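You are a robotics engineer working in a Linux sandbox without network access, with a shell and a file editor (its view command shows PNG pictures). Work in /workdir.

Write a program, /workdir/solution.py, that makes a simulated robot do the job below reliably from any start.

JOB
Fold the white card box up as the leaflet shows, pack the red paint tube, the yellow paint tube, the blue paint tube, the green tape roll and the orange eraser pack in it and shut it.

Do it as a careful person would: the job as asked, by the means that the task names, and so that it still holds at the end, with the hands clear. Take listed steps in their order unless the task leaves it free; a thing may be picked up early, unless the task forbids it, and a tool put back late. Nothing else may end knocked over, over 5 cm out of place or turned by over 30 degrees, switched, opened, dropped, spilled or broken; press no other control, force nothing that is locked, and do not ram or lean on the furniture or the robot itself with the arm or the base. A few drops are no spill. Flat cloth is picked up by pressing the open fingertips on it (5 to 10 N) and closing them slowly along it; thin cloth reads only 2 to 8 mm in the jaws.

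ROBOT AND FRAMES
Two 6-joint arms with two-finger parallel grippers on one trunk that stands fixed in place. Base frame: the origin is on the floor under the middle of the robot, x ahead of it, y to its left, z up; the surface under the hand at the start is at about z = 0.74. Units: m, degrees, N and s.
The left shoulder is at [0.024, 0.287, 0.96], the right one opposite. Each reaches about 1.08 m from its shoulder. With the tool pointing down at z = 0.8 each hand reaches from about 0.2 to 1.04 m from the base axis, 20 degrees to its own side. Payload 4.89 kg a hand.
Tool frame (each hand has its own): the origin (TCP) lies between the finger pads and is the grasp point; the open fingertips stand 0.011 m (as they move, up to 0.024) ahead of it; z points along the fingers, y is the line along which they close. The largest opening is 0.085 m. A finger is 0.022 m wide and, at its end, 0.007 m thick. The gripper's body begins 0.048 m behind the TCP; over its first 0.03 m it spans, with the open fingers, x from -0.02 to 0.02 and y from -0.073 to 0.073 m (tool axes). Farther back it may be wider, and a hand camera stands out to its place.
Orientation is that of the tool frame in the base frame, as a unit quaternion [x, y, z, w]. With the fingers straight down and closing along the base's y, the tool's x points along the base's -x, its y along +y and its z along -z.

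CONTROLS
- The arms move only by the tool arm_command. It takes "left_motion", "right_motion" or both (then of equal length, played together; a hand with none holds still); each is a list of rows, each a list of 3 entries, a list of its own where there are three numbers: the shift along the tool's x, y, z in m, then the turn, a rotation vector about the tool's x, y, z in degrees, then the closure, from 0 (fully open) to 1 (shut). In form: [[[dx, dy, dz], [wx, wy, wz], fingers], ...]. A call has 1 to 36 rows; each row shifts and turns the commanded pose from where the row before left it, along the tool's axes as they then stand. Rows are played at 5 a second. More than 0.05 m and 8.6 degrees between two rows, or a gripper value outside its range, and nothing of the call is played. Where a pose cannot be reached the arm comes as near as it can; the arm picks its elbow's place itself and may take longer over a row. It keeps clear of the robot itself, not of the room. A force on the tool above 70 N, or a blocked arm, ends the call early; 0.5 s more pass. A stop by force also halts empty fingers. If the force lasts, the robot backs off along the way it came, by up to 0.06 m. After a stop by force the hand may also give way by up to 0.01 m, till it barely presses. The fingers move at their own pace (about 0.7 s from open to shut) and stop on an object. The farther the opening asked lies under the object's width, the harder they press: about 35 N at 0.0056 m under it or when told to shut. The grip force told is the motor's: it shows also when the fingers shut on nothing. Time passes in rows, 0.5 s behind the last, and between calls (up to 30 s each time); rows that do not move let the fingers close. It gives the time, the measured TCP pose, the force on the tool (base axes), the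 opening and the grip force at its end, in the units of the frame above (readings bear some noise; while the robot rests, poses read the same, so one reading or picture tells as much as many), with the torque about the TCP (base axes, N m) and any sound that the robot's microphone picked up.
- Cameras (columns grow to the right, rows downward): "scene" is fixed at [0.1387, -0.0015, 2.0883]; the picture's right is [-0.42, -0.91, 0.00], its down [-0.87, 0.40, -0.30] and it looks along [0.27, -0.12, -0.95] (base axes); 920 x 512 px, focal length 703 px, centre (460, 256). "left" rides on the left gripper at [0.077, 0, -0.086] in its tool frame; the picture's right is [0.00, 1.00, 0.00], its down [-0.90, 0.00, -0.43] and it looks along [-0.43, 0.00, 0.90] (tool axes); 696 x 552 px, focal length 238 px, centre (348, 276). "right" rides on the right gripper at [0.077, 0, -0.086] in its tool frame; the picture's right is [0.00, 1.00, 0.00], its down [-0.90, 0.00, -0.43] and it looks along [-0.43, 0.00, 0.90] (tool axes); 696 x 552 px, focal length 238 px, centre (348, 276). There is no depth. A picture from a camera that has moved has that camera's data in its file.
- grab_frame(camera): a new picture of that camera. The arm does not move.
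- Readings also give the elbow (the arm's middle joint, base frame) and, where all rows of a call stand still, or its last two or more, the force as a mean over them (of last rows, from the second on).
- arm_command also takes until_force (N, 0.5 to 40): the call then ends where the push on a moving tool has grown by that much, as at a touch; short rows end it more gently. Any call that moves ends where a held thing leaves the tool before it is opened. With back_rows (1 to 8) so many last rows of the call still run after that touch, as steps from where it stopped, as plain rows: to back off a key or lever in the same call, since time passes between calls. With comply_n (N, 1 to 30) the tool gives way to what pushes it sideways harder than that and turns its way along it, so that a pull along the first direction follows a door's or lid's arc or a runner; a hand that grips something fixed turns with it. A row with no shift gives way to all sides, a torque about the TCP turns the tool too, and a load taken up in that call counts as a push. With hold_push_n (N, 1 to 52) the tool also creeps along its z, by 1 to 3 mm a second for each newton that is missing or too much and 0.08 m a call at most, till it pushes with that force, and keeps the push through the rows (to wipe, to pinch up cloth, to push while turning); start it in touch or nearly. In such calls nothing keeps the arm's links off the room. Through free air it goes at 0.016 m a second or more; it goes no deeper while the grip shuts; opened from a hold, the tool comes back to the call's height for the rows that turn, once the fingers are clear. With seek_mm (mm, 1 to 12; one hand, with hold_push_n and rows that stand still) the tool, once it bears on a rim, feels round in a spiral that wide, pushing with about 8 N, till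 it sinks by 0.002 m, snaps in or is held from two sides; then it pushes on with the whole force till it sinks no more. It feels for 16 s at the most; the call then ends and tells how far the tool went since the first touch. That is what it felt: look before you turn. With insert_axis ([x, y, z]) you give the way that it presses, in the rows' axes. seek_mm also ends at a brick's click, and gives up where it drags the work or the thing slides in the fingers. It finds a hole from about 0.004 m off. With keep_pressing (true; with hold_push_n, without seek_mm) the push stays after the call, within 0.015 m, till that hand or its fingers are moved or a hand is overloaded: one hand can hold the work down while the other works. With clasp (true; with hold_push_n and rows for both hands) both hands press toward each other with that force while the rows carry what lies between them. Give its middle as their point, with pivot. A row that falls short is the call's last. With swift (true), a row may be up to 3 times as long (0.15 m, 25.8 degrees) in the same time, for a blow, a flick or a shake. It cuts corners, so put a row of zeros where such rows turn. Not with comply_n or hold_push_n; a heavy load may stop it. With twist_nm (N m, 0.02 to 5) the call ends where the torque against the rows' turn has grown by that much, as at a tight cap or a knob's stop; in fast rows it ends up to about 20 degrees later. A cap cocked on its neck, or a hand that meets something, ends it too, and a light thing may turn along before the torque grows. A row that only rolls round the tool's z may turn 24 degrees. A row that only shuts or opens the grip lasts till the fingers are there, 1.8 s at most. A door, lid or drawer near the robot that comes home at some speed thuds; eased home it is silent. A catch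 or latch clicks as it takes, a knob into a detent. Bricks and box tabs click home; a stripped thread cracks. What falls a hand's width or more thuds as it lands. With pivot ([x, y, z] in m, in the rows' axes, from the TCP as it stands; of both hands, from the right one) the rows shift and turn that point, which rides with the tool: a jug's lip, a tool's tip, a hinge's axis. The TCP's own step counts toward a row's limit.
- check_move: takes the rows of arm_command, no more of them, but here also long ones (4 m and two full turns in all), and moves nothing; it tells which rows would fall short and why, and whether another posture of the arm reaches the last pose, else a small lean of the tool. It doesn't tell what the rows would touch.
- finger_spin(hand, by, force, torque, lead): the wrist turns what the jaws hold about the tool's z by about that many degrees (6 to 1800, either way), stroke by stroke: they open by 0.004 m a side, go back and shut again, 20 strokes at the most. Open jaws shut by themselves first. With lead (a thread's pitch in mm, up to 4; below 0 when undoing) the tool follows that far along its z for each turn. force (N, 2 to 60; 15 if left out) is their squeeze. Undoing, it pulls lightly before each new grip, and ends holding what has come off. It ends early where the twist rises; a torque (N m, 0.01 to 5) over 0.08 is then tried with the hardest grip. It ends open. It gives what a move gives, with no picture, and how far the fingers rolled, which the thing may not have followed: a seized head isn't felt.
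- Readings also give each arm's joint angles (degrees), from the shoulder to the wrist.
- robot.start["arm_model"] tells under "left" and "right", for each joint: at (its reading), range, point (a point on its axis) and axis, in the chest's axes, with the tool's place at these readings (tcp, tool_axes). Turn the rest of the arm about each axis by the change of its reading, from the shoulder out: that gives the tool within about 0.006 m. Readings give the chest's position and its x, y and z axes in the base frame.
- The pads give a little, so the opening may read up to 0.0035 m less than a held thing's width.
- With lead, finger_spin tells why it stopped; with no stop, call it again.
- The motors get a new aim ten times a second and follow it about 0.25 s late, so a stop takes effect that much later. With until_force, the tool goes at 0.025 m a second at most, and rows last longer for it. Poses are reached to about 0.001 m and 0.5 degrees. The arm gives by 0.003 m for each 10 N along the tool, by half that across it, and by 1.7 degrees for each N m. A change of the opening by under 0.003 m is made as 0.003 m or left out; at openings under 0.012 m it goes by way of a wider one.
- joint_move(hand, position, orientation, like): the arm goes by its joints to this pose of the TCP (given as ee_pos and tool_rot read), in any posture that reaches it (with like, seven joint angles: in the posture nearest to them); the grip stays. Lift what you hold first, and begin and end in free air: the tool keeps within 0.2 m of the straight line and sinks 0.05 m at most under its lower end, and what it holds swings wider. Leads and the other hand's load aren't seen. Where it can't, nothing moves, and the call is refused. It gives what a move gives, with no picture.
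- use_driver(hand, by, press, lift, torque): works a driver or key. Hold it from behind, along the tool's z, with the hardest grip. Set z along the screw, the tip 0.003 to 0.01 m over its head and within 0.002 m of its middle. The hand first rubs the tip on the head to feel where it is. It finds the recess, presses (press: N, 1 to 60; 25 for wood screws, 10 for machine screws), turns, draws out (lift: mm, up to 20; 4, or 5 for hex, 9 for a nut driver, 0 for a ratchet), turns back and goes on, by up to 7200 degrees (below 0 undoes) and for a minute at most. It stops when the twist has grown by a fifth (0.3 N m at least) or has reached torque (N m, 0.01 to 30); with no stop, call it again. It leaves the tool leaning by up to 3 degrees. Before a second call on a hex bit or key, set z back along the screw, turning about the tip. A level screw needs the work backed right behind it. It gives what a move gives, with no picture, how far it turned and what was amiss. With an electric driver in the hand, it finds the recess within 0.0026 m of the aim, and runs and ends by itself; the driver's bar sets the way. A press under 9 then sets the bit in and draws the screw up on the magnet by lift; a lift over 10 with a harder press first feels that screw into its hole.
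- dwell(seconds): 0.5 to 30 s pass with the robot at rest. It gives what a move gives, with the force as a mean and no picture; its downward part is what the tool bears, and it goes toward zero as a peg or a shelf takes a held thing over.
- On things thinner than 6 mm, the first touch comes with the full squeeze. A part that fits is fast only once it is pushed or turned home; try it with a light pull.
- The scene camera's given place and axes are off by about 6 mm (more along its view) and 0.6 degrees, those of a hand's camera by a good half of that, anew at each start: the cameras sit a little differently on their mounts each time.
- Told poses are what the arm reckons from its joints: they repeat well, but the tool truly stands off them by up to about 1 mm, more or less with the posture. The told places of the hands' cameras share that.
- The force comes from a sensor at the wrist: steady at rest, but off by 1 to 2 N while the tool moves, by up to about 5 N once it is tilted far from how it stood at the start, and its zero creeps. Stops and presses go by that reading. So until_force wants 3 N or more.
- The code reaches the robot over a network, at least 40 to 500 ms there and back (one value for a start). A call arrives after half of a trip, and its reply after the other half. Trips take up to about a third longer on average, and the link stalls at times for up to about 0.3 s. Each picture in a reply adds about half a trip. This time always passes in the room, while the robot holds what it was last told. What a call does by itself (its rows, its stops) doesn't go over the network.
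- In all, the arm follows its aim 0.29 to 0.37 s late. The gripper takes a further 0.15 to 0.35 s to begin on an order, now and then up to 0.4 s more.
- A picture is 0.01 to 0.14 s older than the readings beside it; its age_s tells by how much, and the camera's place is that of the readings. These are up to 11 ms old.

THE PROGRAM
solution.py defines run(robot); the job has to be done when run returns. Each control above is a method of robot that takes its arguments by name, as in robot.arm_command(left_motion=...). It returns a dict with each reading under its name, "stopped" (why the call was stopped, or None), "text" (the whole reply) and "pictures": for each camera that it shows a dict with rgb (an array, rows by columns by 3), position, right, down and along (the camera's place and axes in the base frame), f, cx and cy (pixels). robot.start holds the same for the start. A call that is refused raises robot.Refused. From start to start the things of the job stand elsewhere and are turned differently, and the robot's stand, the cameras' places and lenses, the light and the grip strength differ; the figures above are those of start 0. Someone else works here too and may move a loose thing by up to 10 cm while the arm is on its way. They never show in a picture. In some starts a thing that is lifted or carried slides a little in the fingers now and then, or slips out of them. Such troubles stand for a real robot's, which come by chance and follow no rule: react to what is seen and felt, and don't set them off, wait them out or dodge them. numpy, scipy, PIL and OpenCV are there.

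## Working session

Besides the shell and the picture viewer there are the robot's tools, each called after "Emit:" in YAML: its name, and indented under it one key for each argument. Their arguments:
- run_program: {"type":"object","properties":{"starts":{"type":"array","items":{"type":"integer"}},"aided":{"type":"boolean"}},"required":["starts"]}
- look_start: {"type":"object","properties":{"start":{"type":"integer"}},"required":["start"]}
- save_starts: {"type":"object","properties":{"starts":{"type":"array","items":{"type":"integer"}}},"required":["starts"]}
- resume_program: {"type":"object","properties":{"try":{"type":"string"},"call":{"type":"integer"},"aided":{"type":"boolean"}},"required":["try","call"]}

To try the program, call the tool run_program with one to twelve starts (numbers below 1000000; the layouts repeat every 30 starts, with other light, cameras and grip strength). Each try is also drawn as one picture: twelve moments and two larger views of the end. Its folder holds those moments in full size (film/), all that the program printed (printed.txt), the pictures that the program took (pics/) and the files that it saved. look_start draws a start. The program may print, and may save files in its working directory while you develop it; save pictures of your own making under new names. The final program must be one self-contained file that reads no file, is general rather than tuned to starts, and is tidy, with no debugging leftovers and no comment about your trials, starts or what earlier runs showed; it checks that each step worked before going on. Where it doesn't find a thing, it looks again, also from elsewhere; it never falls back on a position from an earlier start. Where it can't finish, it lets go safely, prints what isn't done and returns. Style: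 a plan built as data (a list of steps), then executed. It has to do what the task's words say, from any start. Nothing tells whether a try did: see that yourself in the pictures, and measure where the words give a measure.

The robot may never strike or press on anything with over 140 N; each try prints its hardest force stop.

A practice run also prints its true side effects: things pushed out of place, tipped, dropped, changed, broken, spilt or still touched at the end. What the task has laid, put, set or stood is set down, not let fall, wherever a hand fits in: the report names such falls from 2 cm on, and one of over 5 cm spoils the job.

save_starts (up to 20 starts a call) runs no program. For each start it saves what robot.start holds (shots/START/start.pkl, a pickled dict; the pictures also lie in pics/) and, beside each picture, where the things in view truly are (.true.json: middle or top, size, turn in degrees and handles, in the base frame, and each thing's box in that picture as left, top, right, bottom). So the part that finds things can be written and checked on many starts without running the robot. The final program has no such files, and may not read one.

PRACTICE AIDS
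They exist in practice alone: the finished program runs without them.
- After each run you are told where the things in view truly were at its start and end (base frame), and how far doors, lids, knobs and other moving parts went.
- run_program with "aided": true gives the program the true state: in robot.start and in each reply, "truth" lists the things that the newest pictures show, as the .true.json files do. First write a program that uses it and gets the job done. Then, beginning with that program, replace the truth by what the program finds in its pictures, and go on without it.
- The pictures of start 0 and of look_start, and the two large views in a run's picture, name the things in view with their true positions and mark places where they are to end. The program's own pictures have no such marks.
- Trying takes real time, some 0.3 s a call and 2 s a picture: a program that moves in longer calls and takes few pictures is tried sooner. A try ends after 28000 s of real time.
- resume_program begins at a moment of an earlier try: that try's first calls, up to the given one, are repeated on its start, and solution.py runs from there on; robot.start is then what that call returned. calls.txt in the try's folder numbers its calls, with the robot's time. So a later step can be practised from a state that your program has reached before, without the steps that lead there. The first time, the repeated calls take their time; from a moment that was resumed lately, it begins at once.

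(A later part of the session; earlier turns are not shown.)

```bash
cd /workdir; cat src/b_sight.py
```

```text
# ------------------------------------------------------------------------------------------ shapes

TABLE = 740.0
CARD = 3.0
WALL_TOP = 48.3
FRONT_MIDDLE = -66.0


def rim(corners, low=0.0, high=CARD, step=5.0):
    """Points along an edge of the box's right half (card to the left of the way) and their mirror
    images: x, y, the heights of the edge's foot and top, and the outward normal."""
    rows = []
    for a, b in zip(np.array(corners, float), np.array(corners[1:], float)):
        length, (dx, dy) = np.linalg.norm(b - a), unit(b - a)
        count = max(int((length - 4) / step), 1)
        rows += [(*(a + (b - a) * (2 + (length - 4) * (i + 0.5) / count) / length), low, high, dy, -dx)
                 for i in range(count)]
    return np.vstack([rows, np.array(rows) * (-1, 1, 1, 1, -1, 1)])


def mirrored(corners):
    return np.array([(x, y, 0) for x, y in corners] + [(-x, y, 0) for x, y in corners[::-1]], float)


def oblong(x0, x1, y0, y1):
    return np.array([(x0, y0, 0), (x1, y0, 0), (x1, y1, 0), (x0, y1, 0)], float)


FRONT_RIM = np.vstack([rim([(0, -164.3), (35, -164.3)]), rim([(37, -167.5), (69, -167.5)]),
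                       rim([(71, -164.3), (91, -164.3), (93, -128)])])
SIDE_RIM = np.vstack([rim([(99.5, -124.5), (130, -124.5), (139.5, -105), (139.5, -67)]),
                      rim([(141.5, -66), (141.5, 66)]), rim([(139.5, 67), (139.5, 98), (130, 118), (108, 118)])])
LID_RIM = np.vstack([rim([(129, 160), (129, 221), (93, 235.5)]), rim([(87, 242.5), (76, 278), (0, 278)])])
TRAY_RIM = np.vstack([rim([(0, -70.5), (92, -70.5)], 1.5, WALL_TOP), rim([(96, -60), (96, 62)], 1.5, 46.5)])
FLAT_RIMS = {"front": FRONT_RIM, "lid": LID_RIM, 1: SIDE_RIM[SIDE_RIM[:, 0] > 0], -1: SIDE_RIM[SIDE_RIM[:, 0] < 0]}
RIMS = {"blank": np.vstack(list(FLAT_RIMS.values())), "walls": TRAY_RIM}  #DEV
BLANK = mirrored([(92, -168), (96, -125), (140, -125), (142, 110), (129, 160), (129, 221), (90, 240), (76, 278)])
OPEN_BOX = mirrored([(98, -72), (98, 120), (129, 160), (129, 221), (90, 240), (76, 278)])


def patch(x0, x1, y0, y1, height, step=1.5):
    x, y = np.meshgrid(np.arange(x0, x1 + 0.1, step), np.arange(y0, y1 + 0.1, step))
    return np.column_stack([x.ravel(), y.ravel(), np.full(x.size, height)])


def ring(inner, outer, height):
    points = patch(-outer, outer, -outer, outer, height)
    radius = np.linalg.norm(points[:, :2], axis=1)
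    return points[(radius >= inner) & (radius <= outer)]


def tube_looks(colour):
    """A tube is a wedge that shows a black cap and a white label in a coloured frame."""
    flanks = [(x, side * (10.5 - 0.055 * x + d), 5 if x < -8 else 11)
              for x in range(-36, 21, 2) for side in (-1, 1) for d in (-1, 0, 1)]
    frame = np.vstack([flanks, patch(-37.5, -36, -12, 12, 5), patch(19.5, 21, -7.5, 7.5, 17)])
    label = np.vstack([patch(-30, -9, -5, 5, 11), patch(-7, 14, -5, 5, 17)])
    return [[(colour, frame), ("not " + colour, label), ("not table", label), ("dark", patch(33, 42, -4.5, 4.5, 11)),
             ("ground", patch(-40, 40, 20, 26, 4)), ("ground", patch(-40, 40, -26, -20, 4)),
             ("ground", patch(-56, -50, -18, 18, 4))]]


def eraser_looks():
    """The pack is orange, or white with glare and then told by its size on the bare table."""
    top = patch(-24, 24, -17, 17, 18)
    sides = [patch(*limits, 18) for limits in ((-24, 24, 20, 32), (-24, 24, -32, -20), (27, 39, -17, 17), (-39, -27, -17, 17))]
    return [[("orange", top), ("ground", ring(38, 46, 4))] + [("not orange", side) for side in sides],
            [("not green", top)] + [("pale", patch(-22, 22, y, y + 6, 18)) for y in (-16, 10)]
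            + [("table", side) for side in sides]]


def tape_looks():
    return [[("green", ring(15, 22, 18)), ("not green", np.vstack([ring(0, 10, 18), ring(26, 32, 18)]))]]


# `least` is the lowest score that counts as seen, `grip` the opening that holds the thing without
# denting it and `slot` its place in the box: x, y and the turn of its length.
Thing = namedtuple("Thing", "looks least symmetry length width grip slot")
THINGS = {
    "red paint tube": Thing(tube_looks("red"), 0.14, 360, 87, 29, 21.7, (-61, 0, 90)),
    "yellow paint tube": Thing(tube_looks("yellow"), 0.14, 360, 87, 29, 21.7, (-28, 0, 90)),
    "blue paint tube": Thing(tube_looks("blue"), 0.14, 360, 87, 29, 21.7, (61, 0, 90)),
    "green tape roll": Thing(tape_looks(), 0.3, 0, 48, 48, 43, (16.5, 33, 0)),
    "orange eraser pack": Thing(eraser_looks(), 0.25, 180, 50, 36, 31, (16.5, -25, 0)),
}


def footprint(thing, place, margin=0.0):
    return place.world(oblong(-1, 1, -1, 1) * (thing.length / 2 + margin, thing.width / 2 + margin, 0))


# ------------------------------------------------------------------------------------------- sight

SHUT_FINGER = np.array([(-8, 20), (18, 20), (33, 35), (38, 68), (78, 77), (205, 134), (335, 210), (400, 300),
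                        (0, 300), (0, 170), (0, 170), (0, 150), (-8, 70)])
OPEN_FINGER = np.array([(82, 36), (118, 36), (142, 52), (182, 96), (240, 114), (285, 128), (355, 202), (400, 300),
                        (0, 300), (0, 170), (85, 170), (108, 150), (78, 84)])


def ramp(values, low, high):
    return np.clip((values - low) / (high - low), 0, 1)


def table_tint(rgb):
    """The commonest greyish green of a picture, as logarithms of red and of blue over green."""
    colour = cv2.blur(rgb.astype(np.float32), (5, 5)).reshape(-1, 3) + 4
    colour = colour[(colour[:, 1] > 80) & (colour[:, 1] < 200)]
    counts, reds, blues = np.histogram2d(*np.log(colour[:, ::2] / colour[:, 1:2]).T, 34, [(-0.3, 0.04), (-0.4, -0.06)])
    i, j = np.unravel_index(cv2.GaussianBlur(counts, (0, 0), 1.5).argmax(), counts.shape)
    return vec(reds[i:i + 2].mean(), blues[j:j + 2].mean())


class View:
    """A hand camera's picture, turned into maps of how much each pixel looks like this or that."""

    def __init__(self, picture, opening, tint, mount):
        self.told = 1000 * np.array(picture["position"]), np.column_stack([picture[k] for k in ("right", "down", "along")])
        self.focal, self.centre, self.mount = picture["f"], vec(picture["cx"], picture["cy"]) - 0.5, mount
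        self.seen = self._clear_of_fingers(picture["rgb"].shape[:2], opening)
        colour = (cv2.GaussianBlur(picture["rgb"].astype(np.float32), (0, 0), 0.6) + 4) / np.exp([tint[0], 0, tint[1]])
        red, blue = np.log(colour[..., 0] / colour[..., 1]), np.log(colour[..., 2] / colour[..., 1])
        cloth = (np.hypot(red, blue) < 0.05) & (colour[..., 1] > 70) & (self.seen > 0)
        colour /= np.median(colour[cloth]) if cloth.sum() > 3000 else np.percentile(colour[self.seen > 0], 75) / 1.65
        light = colour.mean(axis=2)
        strength = np.hypot(red - 0.11, blue - 0.12) * ramp(picture["rgb"].min(axis=2).astype(float), 245, 230)
        hue = np.degrees(np.arctan2(blue - 0.12, red - 0.11))

        def tinted(middle, spread, faint, full):
            return ramp(strength, faint, full) * ramp(abs(wrap(hue - middle)), spread + 12, spread) * ramp(light, 0.3, 0.45)

        layers = {"card": np.maximum(light - 1, 0) + 4.5 * np.maximum(light - colour[..., 1], 0),
                  "dark": ramp(light, 1.25, 0.6), "red": tinted(0, 22, 0.06, 0.25), "yellow": tinted(-88, 15, 0.06, 0.22),
                  "blue": tinted(105, 35, 0.08, 0.22), "green": tinted(-131, 15, 0.28, 0.42),
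                  "orange": tinted(-42, 24, 0.1, 0.3) * ramp(light, 0.7, 0.9)}
        layers["table"] = (ramp(cv2.blur(red + blue, (3, 3)), 0.19, 0.12) * ramp(np.hypot(red, blue), 0.24, 0.14)
                           * ramp(light, 0.35, 0.5) * ramp(light, 1.75, 1.55))
        layers["white"] = ramp(light, 1.2, 1.45) * ramp(strength, 0.3, 0.18) * (1 - layers["table"])
        layers["ground"] = np.minimum(layers["table"] + ramp(strength, 0.2, 0.12) * ramp(light, 0.6, 0.9), 1)
        layers["pale"] = np.maximum(layers["white"], layers["orange"])
        self.layers = {name: layer.astype(np.float32) for name, layer in layers.items()}

    def _clear_of_fingers(self, shape, opening):
        mask = np.ones(shape, np.float32)
        outline = SHUT_FINGER + (OPEN_FINGER - SHUT_FINGER) * opening / FULL_OPENING
        for side in (-1, 1):
            cv2.fillPoly(mask, [np.int32(self.centre + outline * (side, 1))], 0)
        return mask

    def camera(self):
        place, axes = self.told
        return place + axes @ self.mount[3:], axes @ Rotation.from_rotvec(self.mount[:3], degrees=True).as_matrix()

    def pixels(self, points):
        place, axes = self.camera()
        local = (points - place) @ axes
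        return self.centre + self.focal * local[..., :2] / np.maximum(local[..., 2:], 1e-3)

    def read(self, layer, points):
        """A map's values where a grid of points shows, and whether they show at all."""
        pixels = np.clip(self.pixels(points), -9, 9999).astype(np.float32)
        values, seen = (cv2.remap(image, pixels, None, cv2.INTER_LINEAR)
                        for image in (self.layers[layer.replace("not ", "")], self.seen))
        return (1 - values if layer.startswith("not ") else values), seen > 0.99


def chart(views, layer, grid, unseen):
    """A map over a grid of points, from all views; the nearer view counts for more."""
    total, weights = np.full(grid.shape[:2], unseen * 1e-6), np.full(grid.shape[:2], 1e-6)
    for view in views:
        values, seen = view.read(layer, grid)
        weight = seen * (400 / np.linalg.norm(grid - view.camera()[0], axis=2)) ** 6
        total, weights = total + weight * values, weights + weight
    return (total / weights).astype(np.float32)


def grid_round(middle, reach, step, height=0.0):
    cells = np.round(np.broadcast_to(reach, 2) / step)
    x, y = np.meshgrid(*(middle[i] + step * np.arange(-cells[i], cells[i] + 1) for i in (0, 1)), indexing="ij")
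    return np.dstack([x, y, np.full_like(x, TABLE + height)])


def search(views, parts, middle, reach, step, yaws, unseen=0.3, clutter=None):
    """The best match near `middle` of a shape whose parts each should show on one map, and its score.

    A match on the `clutter`, a set of points, counts for much less."""
    margin = int(max(np.linalg.norm(points[:, :2], axis=1).max() for _, points in parts) / step) + 1
    places = grid_round(middle, reach, step)
    wide = (np.array(places.shape[:2]) // 2 + margin) * step
    charts = {key: chart(views, key[0], grid_round(middle, wide, step, key[1]), unseen)
              for key in {(layer, height) for layer, points in parts for height in points[:, 2]}}

    def mean_over(layer, points, yaw):
        total, cells = 0.0, np.round(points @ turn(UP, yaw)[:2].T / step).astype(int) + margin
        for height in set(points[:, 2]):
            stencil = np.zeros((2 * margin + 1,) * 2, np.float32)
            np.add.at(stencil, tuple(cells[points[:, 2] == height].T), 1 / len(points))
            total = total + cv2.matchTemplate(charts[layer, height], stencil, cv2.TM_CCORR)
        return total

    best, likely = (0.0, None), 1 if clutter is None else np.where(KDTree(clutter).query(places)[0] < 8, 0.35, 1)
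    for yaw in yaws:
        score = likely * np.prod([mean_over(*part, yaw) for part in parts], axis=0)
        if score.max() > best[0]:
            best = float(score.max()), Frame(places[np.unravel_index(score.argmax(), score.shape)], yaw)
    return best


def find_thing(views, thing, middle, reach, clutter=None):
    """Where a thing lies, or None."""
    found = [(thing.least, None)]
    for parts in thing.looks:
        _, rough = search(views, parts, middle, reach, 3.0, range(0, thing.symmetry or 1, 10), clutter=clutter)
        if rough:
            yaws = rough.yaw + np.arange(-10, 11, 2) if thing.symmetry else [0]
            found.append(search(views, parts, rough.origin, 6, 1.0, yaws, clutter=clutter))
    DEV["score"] = max([0] + [match[0] for match in found[1:]])  #DEV
    return max(found, key=lambda match: match[0])[1]


def rim_points(view, rims, box):
    """The rims in the base frame: their foot where the camera sees the outer face, else their top."""
    outward = np.column_stack([rims[:, 4:], np.zeros(len(rims))])
    facing = np.sum((box.local(view.camera()[0])[:2] - rims[:, :2]) * rims[:, 4:], axis=1) > 0
    return np.column_stack([rims[:, :2], np.where(facing, rims[:, 2], rims[:, 3])]), outward


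def find_edges(view, rims, box, reach):
    """Where the card ends near each rim point: the points, their normals and the pixels found."""
    points, outward = rim_points(view, rims, box)
    offsets = np.arange(-reach - 4, reach + 4.1, 0.5)
    lines = box.world(points[:, None] + offsets[:, None] * outward[:, None])
    (card, seen), (table, _), (white, _), (dark, _) = (view.read(layer, lines) for layer in ("card", "table", "white", "dark"))
    card = cv2.GaussianBlur(np.minimum(card, 1.5) + 0.6 * (1 - table), (0, 0), 1.2, sigmaY=0.01)
    inside, outside = np.s_[:, :-16], np.s_[:, 16:]
    border = ((table[inside] < 0.5) & ((table[outside] > 0.6) | (dark[inside] < 0.35) & (dark[outside] > 0.8))
              | (white[inside] > 0.8) & (card[outside] < 1.1))
    fall = (card[:, 6:-10] - card[:, 10:-6]) * border * seen[inside] * seen[outside]
    weights = np.maximum(fall - 0.6 * fall.max(axis=1, keepdims=True), 0)
    weights *= abs(np.arange(fall.shape[1]) - fall.argmax(axis=1)[:, None]) < 5
    good = fall.max(axis=1) > 0.2
    shift = (weights[good] @ offsets[8:-8]) / weights[good].sum(axis=1)
    return points[good], outward[good], view.pixels(box.world(points[good] + shift[:, None] * outward[good]))


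def edge_errors(view, box, edges):
    """How far each edge that was found lies outside its rim, in mm."""
    points, outward, pixels = edges
    place, axes = view.camera()
    rays = np.column_stack([(pixels - view.centre) / view.focal, np.ones(len(pixels))]) @ axes.T
    hits = place + rays * ((TABLE + points[:, 2:] - place[2]) / rays[:, 2:])
    return np.sum((box.local(hits) - points) * outward, axis=1)


# How firmly the fit holds to zero the edges' common outward shift and a camera's turn and shift.
STIFFNESS = vec(1, 4, 4, 8, 0.4, 0.4, 0.2)


def fit_box(views, rims, box, mount=None):
    """The box's place that fits the edges near a rough one, or None. A `mount` is corrected with it."""
    def placed(values):
        if mount is not None:
            mount[:] = values[4:]
        return Frame(vec(*values[:2], TABLE), values[2])

    def errors(values):
        box = placed(values)
        return np.concatenate([edge_errors(view, box, found) - values[3] for view, found in zip(views, edges)]
                              + [values[3:] * STIFFNESS[:len(values) - 3]])

    values = np.r_[box.origin[:2], box.yaw, 0, [] if mount is None else mount]
    for reach in (12, 6, 3):
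        edges = [find_edges(view, rims, placed(values), reach) for view in views]
        values = least_squares(errors, values, loss="cauchy", f_scale=reach / 4).x
    box = placed(values)
    held, bare = [], []
    for view, found in zip(views, edges):
        points, outward, _ = (part[abs(edge_errors(view, box, found) - values[3]) < 1.5] for part in found)
        held.append(np.column_stack([outward[:, :2], np.cross(points, outward)[:, 2] / 100]))
        points, outward = rim_points(view, rims, box)
        table, seen = view.read("table", box.world(points - 8 * outward)[None])
        bare += list(table[seen] > 0.5)
    held = np.vstack(held)
    DEV["fit"] = "n%d/%d eig%.0f bare%.2f bloat%.2f rms%.2f" % (len(held), len(bare), np.linalg.eigvalsh(held.T @ held)[0], np.mean(bare + [0]), values[3], 1.48 * np.median(abs(errors(values))))  #DEV
    return box if np.linalg.eigvalsh(held.T @ held)[0] > 3 and np.mean(bare) < 0.12 else None


def find_box(views, rims, middle, reach, yaws):
    """Where the box is, looked for far round `middle`, or None."""
    parts = []
    for some, card in ((rims[rims[:, 3] == CARD], "white"), (rims[rims[:, 3] > CARD], "not table")):
        parts += [(layer, np.vstack([np.c_[some[:, :2] + side * d * some[:, 4:], some[:, 3]] for d in (4, 8, 12)]))
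                  for layer, side in ((card, -1), ("table", 1)) if len(some)]
    _, rough = search(views, parts, middle, reach, 4.0, yaws, 0.5)
    DEV["rough"] = _, rough  #DEV
    return rough and fit_box(views, rims, rough)


def stamp(mask, grid, outline):
    """Marks a polygon of base-frame points on a mask that lies over `grid`."""
    cells = (outline[:, :2] - grid[0, 0, :2]) / (grid[1, 0, 0] - grid[0, 0, 0])
    cv2.fillPoly(mask, [np.int32(np.round(cells[:, ::-1]))], 1)


def find_room(views, box):
    """The near right and far left corners of the stretch of table that bears only the blank and small
    things, and the points round it where something bulky shows."""
    grid = grid_round(box.origin, 650, 4.0)
    tables, seen = np.swapaxes([view.read("table", grid) for view in views], 0, 1)
    free = np.max(tables * seen, axis=0)
    blank = np.zeros(free.shape, np.uint8)
    stamp(blank, grid, box.world(BLANK))
    taken = (cv2.blur(free, (3, 3)) < 0.5) & (cv2.dilate(blank, np.ones((7, 7))) == 0)
    _, labels = cv2.connectedComponents(taken.astype(np.uint8))
    taken &= np.bincount(labels.ravel(), seen.any(axis=0).ravel())[labels] * 16 > 8000
    taken[:, [0, -1]] = True
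    middle = len(grid) // 2
    runs = np.column_stack([taken[:, middle::-1].argmax(axis=1), taken[:, middle:].argmax(axis=1)])
    near, far = np.minimum.accumulate(runs[middle::-1]), np.minimum.accumulate(runs[middle:])
    spans = np.minimum(near[:, None], far[None])
    areas = spans.sum(axis=2) * np.add.outer(range(len(near)), range(len(far))) ** 2
    i, j = np.unravel_index(areas.argmax(), areas.shape)
    limits = middle + np.array([[-i, 1 - spans[i, j, 0]], [j, spans[i, j, 1] - 1]])
    DEV["taken"] = taken, limits  #DEV
    bulky = cv2.morphologyEx(np.uint8(taken & seen.any(axis=0)), cv2.MORPH_OPEN, np.ones((10, 10)))
    return grid[limits[:, 0], limits[:, 1], :2], grid[bulky > 0]
```

```bash
cd /workdir; sed -n 1,420p src/c_job.py
```

```text
# --------------------------------------------------------------------------------------------- job

HALF_CARD = CARD / 2
ARM_STIFFNESS = 3.0
BACK_HINGE = 69.0
BACK_LENGTH, LID_LENGTH, FLAP_LENGTH = 44.8, 128.2, 36.0
LID_UPRIGHT, LID_OPEN, LID_LOW = (62.0, 90.0), (47.0, 62.0), (22.0, 43.0)
LID_PINCH, FLAP_PINCH, PINCH_OFFSET = -17.0, 10.0, 17.0
SHAPE_MIDDLE = 104.0
OVER_THINGS, OVER_WALLS = 36.0, 72.0

# Pairs of fingertip places and camera headings from which the hands overlook the table.
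LOOKOUTS = [{"left": ((560, 280, 1070), 90), "right": ((560, -190, 1070), -90)},
            {"left": ((620, 180, 1040), 170), "right": ((620, -160, 1040), -170)},
            {"left": ((480, 330, 1000), 60), "right": ((480, -280, 1000), -60)}]


def along_lid(slopes, distance):
    """The y and z of a point that far along the lid, for these slopes of back wall and lid."""
    return vec(BACK_HINGE, HALF_CARD) + BACK_LENGTH * level(slopes[0])[:2] + distance * level(slopes[1])[:2]


class Crease:
    """A crease whose panel lies towards `out`, and a shut hand that works on it from outside."""

    def __init__(self, hinge, out, camera):
        self.hinge, self.out, self.upright = hinge, out, upright(camera)
        self.nose = -(self.upright.T @ out)[:2] * (HALF_TIP, FINGER)

    def corner(self, reach, height, lean=0.0):
        """The fingertips' inner corner stands this far out from the crease and over it."""
        axes = turn(np.cross(UP, self.out), lean) @ self.upright
        return way(self.hinge + reach * self.out + height * UP, axes, 0.0, self.nose)

    def on_panel(self, angle, radius, lean):
        return self.corner(radius * cos(angle) + HALF_CARD * sin(angle),
                           radius * sin(angle) - HALF_CARD * cos(angle), lean)

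    def carrying(self, angle, length):
        """The panel's far edge rides on the finger's flank; once the panel is steep, the fingertips are behind it."""
        lean = np.interp(angle, (10, 70), (0, 20))
        flank = max(angle, 90 - lean)
        return self.corner(length * cos(angle) - 18 * cos(flank), length * sin(angle) - 18 * sin(flank), lean)


class Job:
    """The steps of the job, and what is known of the table while they are done."""

    def __init__(self, robot):
        self.robot, self.arms = robot, Arms(robot)
        self.mounts, self.tints = {hand: np.zeros(6) for hand in HANDS}, {}
        self.rims = dict(FLAT_RIMS)
        self.box = self.room = self.clutter = self.sides = self.holding = self.pinching = self.carrying = None
        self.places, self.ceiling = {}, 130.0
        DEV["job"] = self  #DEV

    # ----- looking

    def look(self, hand):
        self.arms.wait(0.5)
        picture = self.robot.grab_frame(camera=hand)["pictures"][hand]
        if hand not in self.tints:
            self.tints[hand] = table_tint(picture["rgb"])
        return View(picture, self.arms.width(hand), self.tints[hand], self.mounts[hand])

    def outline(self):
        return np.vstack(list(self.rims.values()))

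    def lookouts(self):
        """Yields the hands' pictures from more and more places over the table."""
        views = []
        for lookout in LOOKOUTS:
            self.fly({hand: way(vec(*place), upright(level(camera))) for hand, (place, camera) in lookout.items()})
            views += [self.look(hand) for hand in HANDS]
            yield views

    def find_blank(self):
        for views in self.lookouts():
            self.box = find_box(views, self.outline(), vec(580, 0), 320, range(0, 360, 4))
            if self.box:
                self.room, self.clutter = find_room(views, self.box)
                note("room", self.room.ravel()); note_box()  #DEV
                return
        raise Setback("the blank is not found")

    def find_things(self, names):
        """Looks for things all over the table and tells which ones it did not find."""
        missing = list(names)
        for views in self.lookouts():
            for name in list(missing):
                place = find_thing(views, THINGS[name], self.room.mean(axis=0), np.ptp(self.room, axis=0) / 2 + 120, self.clutter)
                note_thing(name, place)  #DEV
                if place:
                    self.places[name] = place
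                    missing.remove(name)
            if not missing:
                break
        return missing

    def find_in_box(self, names):
        """Looks into the box from up to three sides, since glare may hide a thing. Tells what it did not find."""
        missing = list(names)
        self.overlook("left")
        for x, y in ((0, -1), (-1, -0.5), (1, -1)):
            camera = unit(self.box.along(x, y))
            self.arms.travel({"left": way(self.box.at(0, 0, 125) - 20 * camera, upright(camera))})
            view = self.look("left")
            for name in list(missing):
                place = find_thing([view], THINGS[name], self.box.origin, 85)
                note_thing(name, place)  #DEV
                if place and self.in_box(place):
                    self.places[name] = place
                    missing.remove(name)
            if not missing:
                break
        return missing

    def sight_box(self, view):
        """Takes the box's place anew from a picture, and tells by how much it had changed."""
        before = self.box
        box = fit_box([view], self.outline(), before) or find_box([view], self.outline(), before.origin, 130,
                                                                  before.yaw + np.arange(-60, 61, 4))
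        note("sight", DEV["fit"])  #DEV
        require(box, "the box is not where it was")
        self.box = box
        note_box()  #DEV
        return box.gap(before, 100)

    def overlook(self, hand):
        """One hand looks down on the box while the other one keeps out of the way."""
        spot = self.box.at(0, 0, max(170, self.ceiling - 15))
        home = unit(SHOULDER[hand] - spot * (1, 1, 0))
        self.fly({hand: way(spot - 60 * home, upright(home)), other(hand): self.aside(other(hand))})
        self.sight_box(self.look(hand))

    def calibrate(self, hand):
        """Learns how a camera sits on its hand from pictures of the blank with the wrist turned three ways."""
        views = []
        for y, height, twist in ((-10, 190, -80), (50, 130, 0), (110, 190, 80)):
            spot = self.box.at(0, y, height)
            camera = level(heading(SHOULDER[hand] - spot) + twist * own_side(hand)[1])
            self.fly({hand: way(spot, upright(camera)), other(hand): self.aside(other(hand))})
            views.append(self.look(hand))
        box = fit_box(views, self.outline(), self.box, self.mounts[hand])
        note("mount", hand, np.round(self.mounts[hand], 2).tolist(), DEV["fit"])  #DEV
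        singles = [box and fit_box([view], self.outline(), box) for view in views]
        if not all(single and single.gap(box, 100) < 1.5 for single in singles):
            self.mounts[hand][:] = 0
            raise Setback("the pictures of the blank disagree")
        self.box = box
        note_box()  #DEV

    # ----- moving about

    def aside(self, hand):
        return way(vec(400, 0, TABLE + 260) + 500 * own_side(hand), upright(-AHEAD))

    def raised(self, waypoint):
        lack = TABLE + self.ceiling - waypoint.place[2]
        return shifted(waypoint, lack * UP) if lack > 10 else waypoint

    def rise(self, hands=HANDS):
        """Lifts the hands straight off whatever they work on."""
        paths = {hand: [self.raised(aim)] for hand, aim in self.arms.aimed.items()
                 if hand in hands and self.raised(aim) is not aim}
        if self.holding and self.holding[0] in hands:
            self.holding = None
        if paths:
            self.arms.move(paths, loaded=True)

    def fly(self, goals):
        """Takes hands to their goals high enough to clear the box."""
        self.rise(goals)
        self.arms.move({hand: self.arms.route(hand, self.raised(goal)) + [goal] for hand, goal in goals.items()})

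    def hold(self, hand, spot, away, lean, brace, ready):
        """`hand` presses the card down at a spot of the box; the other one goes to `ready()` and looks.

        The holding hand leans `away`, with its camera on top if the wrist can turn that way, and
        pushes sideways with the force `brace`, against what the other hand is going to do. A hand
        that has the lid keeps it, and with it the box in its place."""
        arms, worker = self.arms, other(hand)

        def over(height):
            point = self.box.at(*spot) + height * UP
            axes = leaning(away, lean, -away)
            return touch(point, axes if abs(roll(hand, point, axes)) < ROLL_LIMIT else leaning(away, lean, away), -UP)

        if self.holding == (hand, spot):
            self.fly({worker: ready()})
            return
        if self.pinching:
            self.fly({hand: over(110)})
        else:
            for _ in range(3):
                self.fly({hand: over(110), worker: ready()})
                if self.sight_box(self.look(worker)) < 8:
                    break
        arms.move({hand: [over(10)]})
        arms.move({hand: [over(-12)]}, speed=30)
        self.holding = hand, spot
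        require(arms.force(hand)[2] > 15, "the holding hand met no card")
        arms.move({hand: [shifted(arms.aimed[hand], (arms.force(hand) + brace) * (1, 1, 0) / ARM_STIFFNESS)]}, loaded=True)
        note("hold", hand, tip(hand))  #DEV
        require(self.pinching or self.sight_box(self.look(worker)) < 8, "the box slid away from the holding hand")

    def let_go(self):
        """Sets down what a hand still holds, opens the fingers a little and lifts both hands clear."""
        arms = self.arms
        if self.pinching and not self.holding:
            self.rise([other(self.pinching)])
            arms.attempt({self.pinching: [self.on_lid(self.pinching, LID_OPEN, LID_PINCH)]}, speed=80)
        for hand in HANDS:
            if arms.width(hand) > 1 and arms.aimed[hand].opening < arms.width(hand) - 1:
                if hand == self.carrying:
                    arms.attempt({hand: [shifted(arms.here(hand), (TABLE + 2 - arms.tip(hand)[2]) * UP)]}, until_force=4)
                arms.attempt({hand: [arms.here(hand)._replace(opening=arms.width(hand) + 10)] * 5})
        self.carrying = self.pinching = None
        for hand in sorted(HANDS, key=lambda hand: -arms.tip(hand)[2]):
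            if arms.attempt({hand: [self.raised(arms.aimed[hand])]}, loaded=True):
                arms.attempt({other(hand): [self.raised(arms.aimed[other(hand)])]
                              + arms.route(other(hand), self.aside(other(hand)))}, loaded=True)
                arms.attempt({hand: [self.raised(arms.aimed[hand])]}, loaded=True)
        self.holding = None

    def lean_for(self, hand, away):
        """The direction nearest to `away` in which a hand can lean without getting in the other's way."""
        side = heading(own_side(hand))
        return level(side + np.clip(wrap(heading(away) - side), -45, 45))

    # ----- making room

    def cramped(self, box, sides, front):
        """By how much the table or the free room falls short for folding these parts at this place."""
        on_table, clear = [(x, y, 0) for x in (-96, 96) for y in (-69, 69)], list(BLANK + (0, 0, 0))
        for side in sides:
            on_table += [(side * 158, y, 0) for y in (-10, 10)]
            clear += [(side * x, y, 0) for x, span in ((255, 45), (205, 135)) for y in (-span, span)]
        if front:
            on_table += [(x, -176, 0) for x in (-12, 12)]
            clear += [(x, -255, 0) for x in (-70, 70)]
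        near = np.maximum(self.room[0], (320, -np.inf))
        return max(0, (near - box.world(on_table)[:, :2]).max(), (box.world(clear)[:, :2] + 12 - self.room[1]).max())

    def working_place(self):
        """The nearest place where the blank has room for all its folds."""
        places = [Frame(origin, self.box.yaw) for origin in grid_round(self.box.origin, 150, 6.0).reshape(-1, 3)]
        return min(places, key=lambda box: 30 * self.cramped(box, (-1, 1), True) + box.gap(self.box, 0))

    def lid_place(self):
        """Where both hands can work on the lid: at the table's near edge, with the lid pointing away."""
        (near, right), (far, left) = self.room
        x = max(near + 85, min(far - 380, 450))
        y = np.clip((right + left) / 2 - 30, -70, np.interp(x, (500, 580), (60, -20)))
        return Frame(vec(x, np.clip(y, right + 200, left - 230), TABLE), -90)

    def way_to_lid_place(self, box):
        """The tray's places from `box` on: it slides over, then turns about the middle of its outline."""
        goal = self.lid_place()
        yaws = np.linspace(box.yaw, box.yaw + wrap(goal.yaw - box.yaw), 13)
        places = [Frame(goal.at(0, SHAPE_MIDDLE) - turn(UP, yaw) @ vec(0, SHAPE_MIDDLE, 0), yaw) for yaw in yaws]
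        return [Frame(origin, box.yaw) for origin in np.linspace(box.origin, places[0].origin, 8)] + places[1:]

    def outlines_to_come(self):
        """Where the box and the hands that fold it still have to go."""
        work, outlines = self.box, [self.lid_place().world(oblong(-180, 180, -200, 600))]
        if "front" in self.rims:
            work = self.working_place()
            outlines += [Frame(origin, work.yaw).world(outline) for origin in np.linspace(self.box.origin, work.origin, 12)
                         for outline in (BLANK, oblong(-176, 176, -14, 14), oblong(-40, 40, -200, 0))]
        return outlines + [box.world(OPEN_BOX) for box in self.way_to_lid_place(work)]

    def clear_way(self):
        """Sets aside the things that lie on the blank or in the way of the folding."""
        self.places.clear()
        self.find_things(THINGS)
        grid = grid_round(self.room.mean(axis=0), (self.room[1] - self.room[0]) / 2, 3.0)
        busy = np.zeros(grid.shape[:2], np.uint8)
        for outline in self.outlines_to_come():
            stamp(busy, grid, outline)
        for name in list(self.places):
            masks = {key: np.zeros_like(busy) for key in self.places}
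            for key, place in self.places.items():
                stamp(masks[key], grid, footprint(THINGS[key], place, 6))
            if (masks.pop(name) & busy).any():
                free = np.pad(1 - np.max([busy, *masks.values()], axis=0), 1)
                clearance = 3.0 * cv2.distanceTransform(free, cv2.DIST_L2, 5)[1:-1, 1:-1]
                cost = np.linalg.norm(grid - self.places[name].origin, axis=2) - 30 * np.minimum(clearance, 62)
                spot = grid[np.unravel_index(cost.argmin(), cost.shape)]
                hand = self.hand_for((spot + self.places[name].origin) / 2)
                yaw = self.pick(hand, name)
                self.put(hand, name, Frame(spot, yaw))

    def drag(self, hand, spot, along, goals):
        """Pinches a standing wall that runs `along` at a spot of the box, and slides the box through `goals`."""
        arms = self.arms

        def pinching(box, height=0.0, opening=5.0):
            return way(box.at(*spot) + height * UP, upright(box.along(*along)), opening)

        self.fly({hand: pinching(self.box, 110, 28), other(hand): self.aside(other(hand))})
        self.sight_box(self.look(hand))
        arms.move({hand: [pinching(self.box, 30, 28)]})
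        require(not arms.attempt({hand: [pinching(self.box, 0, 28)]}, until_force=5), "a finger landed on the wall")
        arms.move({hand: [pinching(self.box, 0, 0 if "front" in self.rims else 5)] * 6})
        note("pinch", tip(hand))  #DEV
        require(arms.width(hand) > 1, "the wall is not between the fingers")
        opening = arms.aimed[hand].opening
        arms.move({hand: [pinching(box, 0, opening) for box in goals(self.box)]}, speed=90, spin=25, loaded=True)
        self.box = goals(self.box)[-1]
        arms.move({hand: [pinching(self.box, 0, 28)] * 5 + [pinching(self.box, 110, 28)]}, loaded=True)
        self.sight_box(self.look(hand))

    def shift_blank(self):
        """Pulls the blank by its standing side to where the other folds have room."""
        if self.cramped(self.box, (-1, 1), True) > 3:
            side, goal = self.sides[0], self.working_place()
            if goal.gap(self.box, 0) > 3:
                hand = self.side_hand(side)
                along = min(((0, 1), (0, -1)), key=lambda d: abs(roll(hand, self.box.origin, upright(self.box.along(*d)))))
                self.drag(hand, (side * 95.5, 0, 30), along, lambda box: [Frame(goal.origin, box.yaw)])
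                require(self.box.gap(goal, 0) < 15, "the blank did not follow the hand")

    def square_up(self):
        """Slides the tray by its front wall to the place for the lid's folds."""
        def twist(choice):
            return max(abs(roll(choice[0], box.at(0, FRONT_MIDDLE), upright(box.along(choice[1], 0))))
                       for box in self.way_to_lid_place(self.box))

        hand, camera = min(((hand, camera) for hand in HANDS for camera in (-1, 1)), key=twist)
        self.drag(hand, (0, FRONT_MIDDLE, 30), (camera, 0), self.way_to_lid_place)
        require(self.box.gap(self.lid_place(), 100) < 25, "the tray did not follow the hand")

    # ----- folding

    def feel_edge(self, hand, crease, length):
        """Slides a fingertip over the table against a panel's edge and corrects the crease's place by it."""
        arms = self.arms
        arms.move({hand: arms.route(hand, crease.corner(length + 7, 90)) + [crease.corner(length + 7, 5)]})
        path = [crease.corner(length + 6, -2)]
        for reach in length - np.arange(3.5, 13, 3):
            arms.move({hand: path + [crease.corner(reach, -2)]}, speed=20, loaded=not path)
            path = []
            note("feel", round(length - reach, 1), tip(hand))  #DEV
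            if arms.force(hand) @ crease.out > 5:
                crease.hinge = crease.hinge + crease.out * (crease.out @ (arms.pose(hand)[0] - crease.corner(length, -2).place))
                note("hinge", self.box.local(crease.hinge))  #DEV
                return True
        return False

    def lift_edge(self, hand, crease, length, preloads, angle=28):
        """Presses a fingertip against a flat panel's edge and lifts it by friction. Tells whether it met the edge.

        The lid is so long that its weight on the finger cannot be felt."""
        for _ in range(3):
            if not self.feel_edge(hand, crease, length):
                return False
            arc = [crease.on_panel(*point) for point in np.linspace((0, length - preloads[0], 0), (angle, length - preloads[1], 9), 7)]
            self.arms.move({hand: [crease.corner(length - preloads[0], -2)] * 2 + arc[1:] + arc[-1:] * 6},
                           speed=20, loaded=True)
            note("first", tip(hand)); note_box()  #DEV
            if length > LID_LENGTH or self.arms.force(hand) @ crease.out > 2.5:
                return True
        raise Setback("the edge slips off the finger")

    def pry(self, hand, crease, length, preloads, sag=0.0):
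        """Raises a flat panel by its edge: a first lift leaves it ajar, a second one gets under it.

        A panel with creases of its own comes short by `sag` on the way."""
        arms = self.arms
        if self.lift_edge(hand, crease, length, preloads):
            arms.move({hand: [crease.on_panel(28, length + 4, 9), crease.corner(length + 5, 1)]}, speed=30, loaded=True)
        arc = [crease.on_panel(angle, length - 4 - sag * angle / 45, min(angle, 20)) for angle in range(3, 46, 3)]
        arms.move({hand: [crease.corner(length + 3, -2)] + [crease.corner(length - 4, -2)] * 2 + arc}, speed=25)
        note("second", tip(hand)); note_box()  #DEV

    def overfold(self, hand, crease, radius, angle):
        """Bends a raised panel so far that it springs back to where it should stand."""
        arms = self.arms
        arc = [crease.on_panel(a, radius, np.clip(160 - a, 0, 20)) for a in np.linspace(70, angle, 12)]
        arms.move({hand: arc}, speed=40, loaded=True)
        pushed = arms.steady_force(hand, 6)
        note("over", tip(hand)); note_box()  #DEV
        arms.move({hand: arc[::-2] + [crease.on_panel(55, radius + 25, 20), crease.corner(radius + 15, 75, 10)]},
                  speed=60, loaded=True)
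        resistance = (pushed - arms.steady_force(hand)) @ (sin(angle) * crease.out - cos(angle) * UP)
        note("resistance", round(resistance, 1)); note_box()  #DEV
        require(resistance > 1.2, "the panel slipped off the finger")

    def side_hand(self, side):
        out = self.box.along(side, 0)
        hand = self.hand_for(self.box.origin + out)
        return hand if abs(roll(hand, self.box.at(side * 120, 0), upright(out))) < ROLL_LIMIT else other(hand)

    def hold_floor(self, side, ready):
        holder = other(self.side_hand(side))
        self.hold(holder, (-side * 25, 0, CARD), self.lean_for(holder, self.box.along(-side, 0)), 35,
                  self.box.along(5 * side, 0), ready)

    def raise_side(self, order):
        """Stands a side up; the one with more room comes first."""
        self.sides = self.sides or sorted((1, -1), key=lambda side: self.cramped(self.box, [side], False))
        side = self.sides[order]
        hand = self.side_hand(side)

        def crease():
            return Crease(self.box.at(side * 96.5, 0, HALF_CARD), self.box.along(side, 0), self.box.along(side, 0))

        self.hold_floor(side, lambda: crease().corner(20, 140))
        self.rims.pop(side, None)
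        fold = crease()
        self.pry(hand, fold, 45, (6.5, 6.5))
        self.overfold(hand, fold, 39, 156)

    def fold_ear(self, order, end):
        """Sweeps an ear inwards round its crease. The finger rises on the way, to lift it over the slot."""
        arms, side = self.arms, self.sides[order]
        hand, angle = self.side_hand(side), 162 if end > 0 else 154
```

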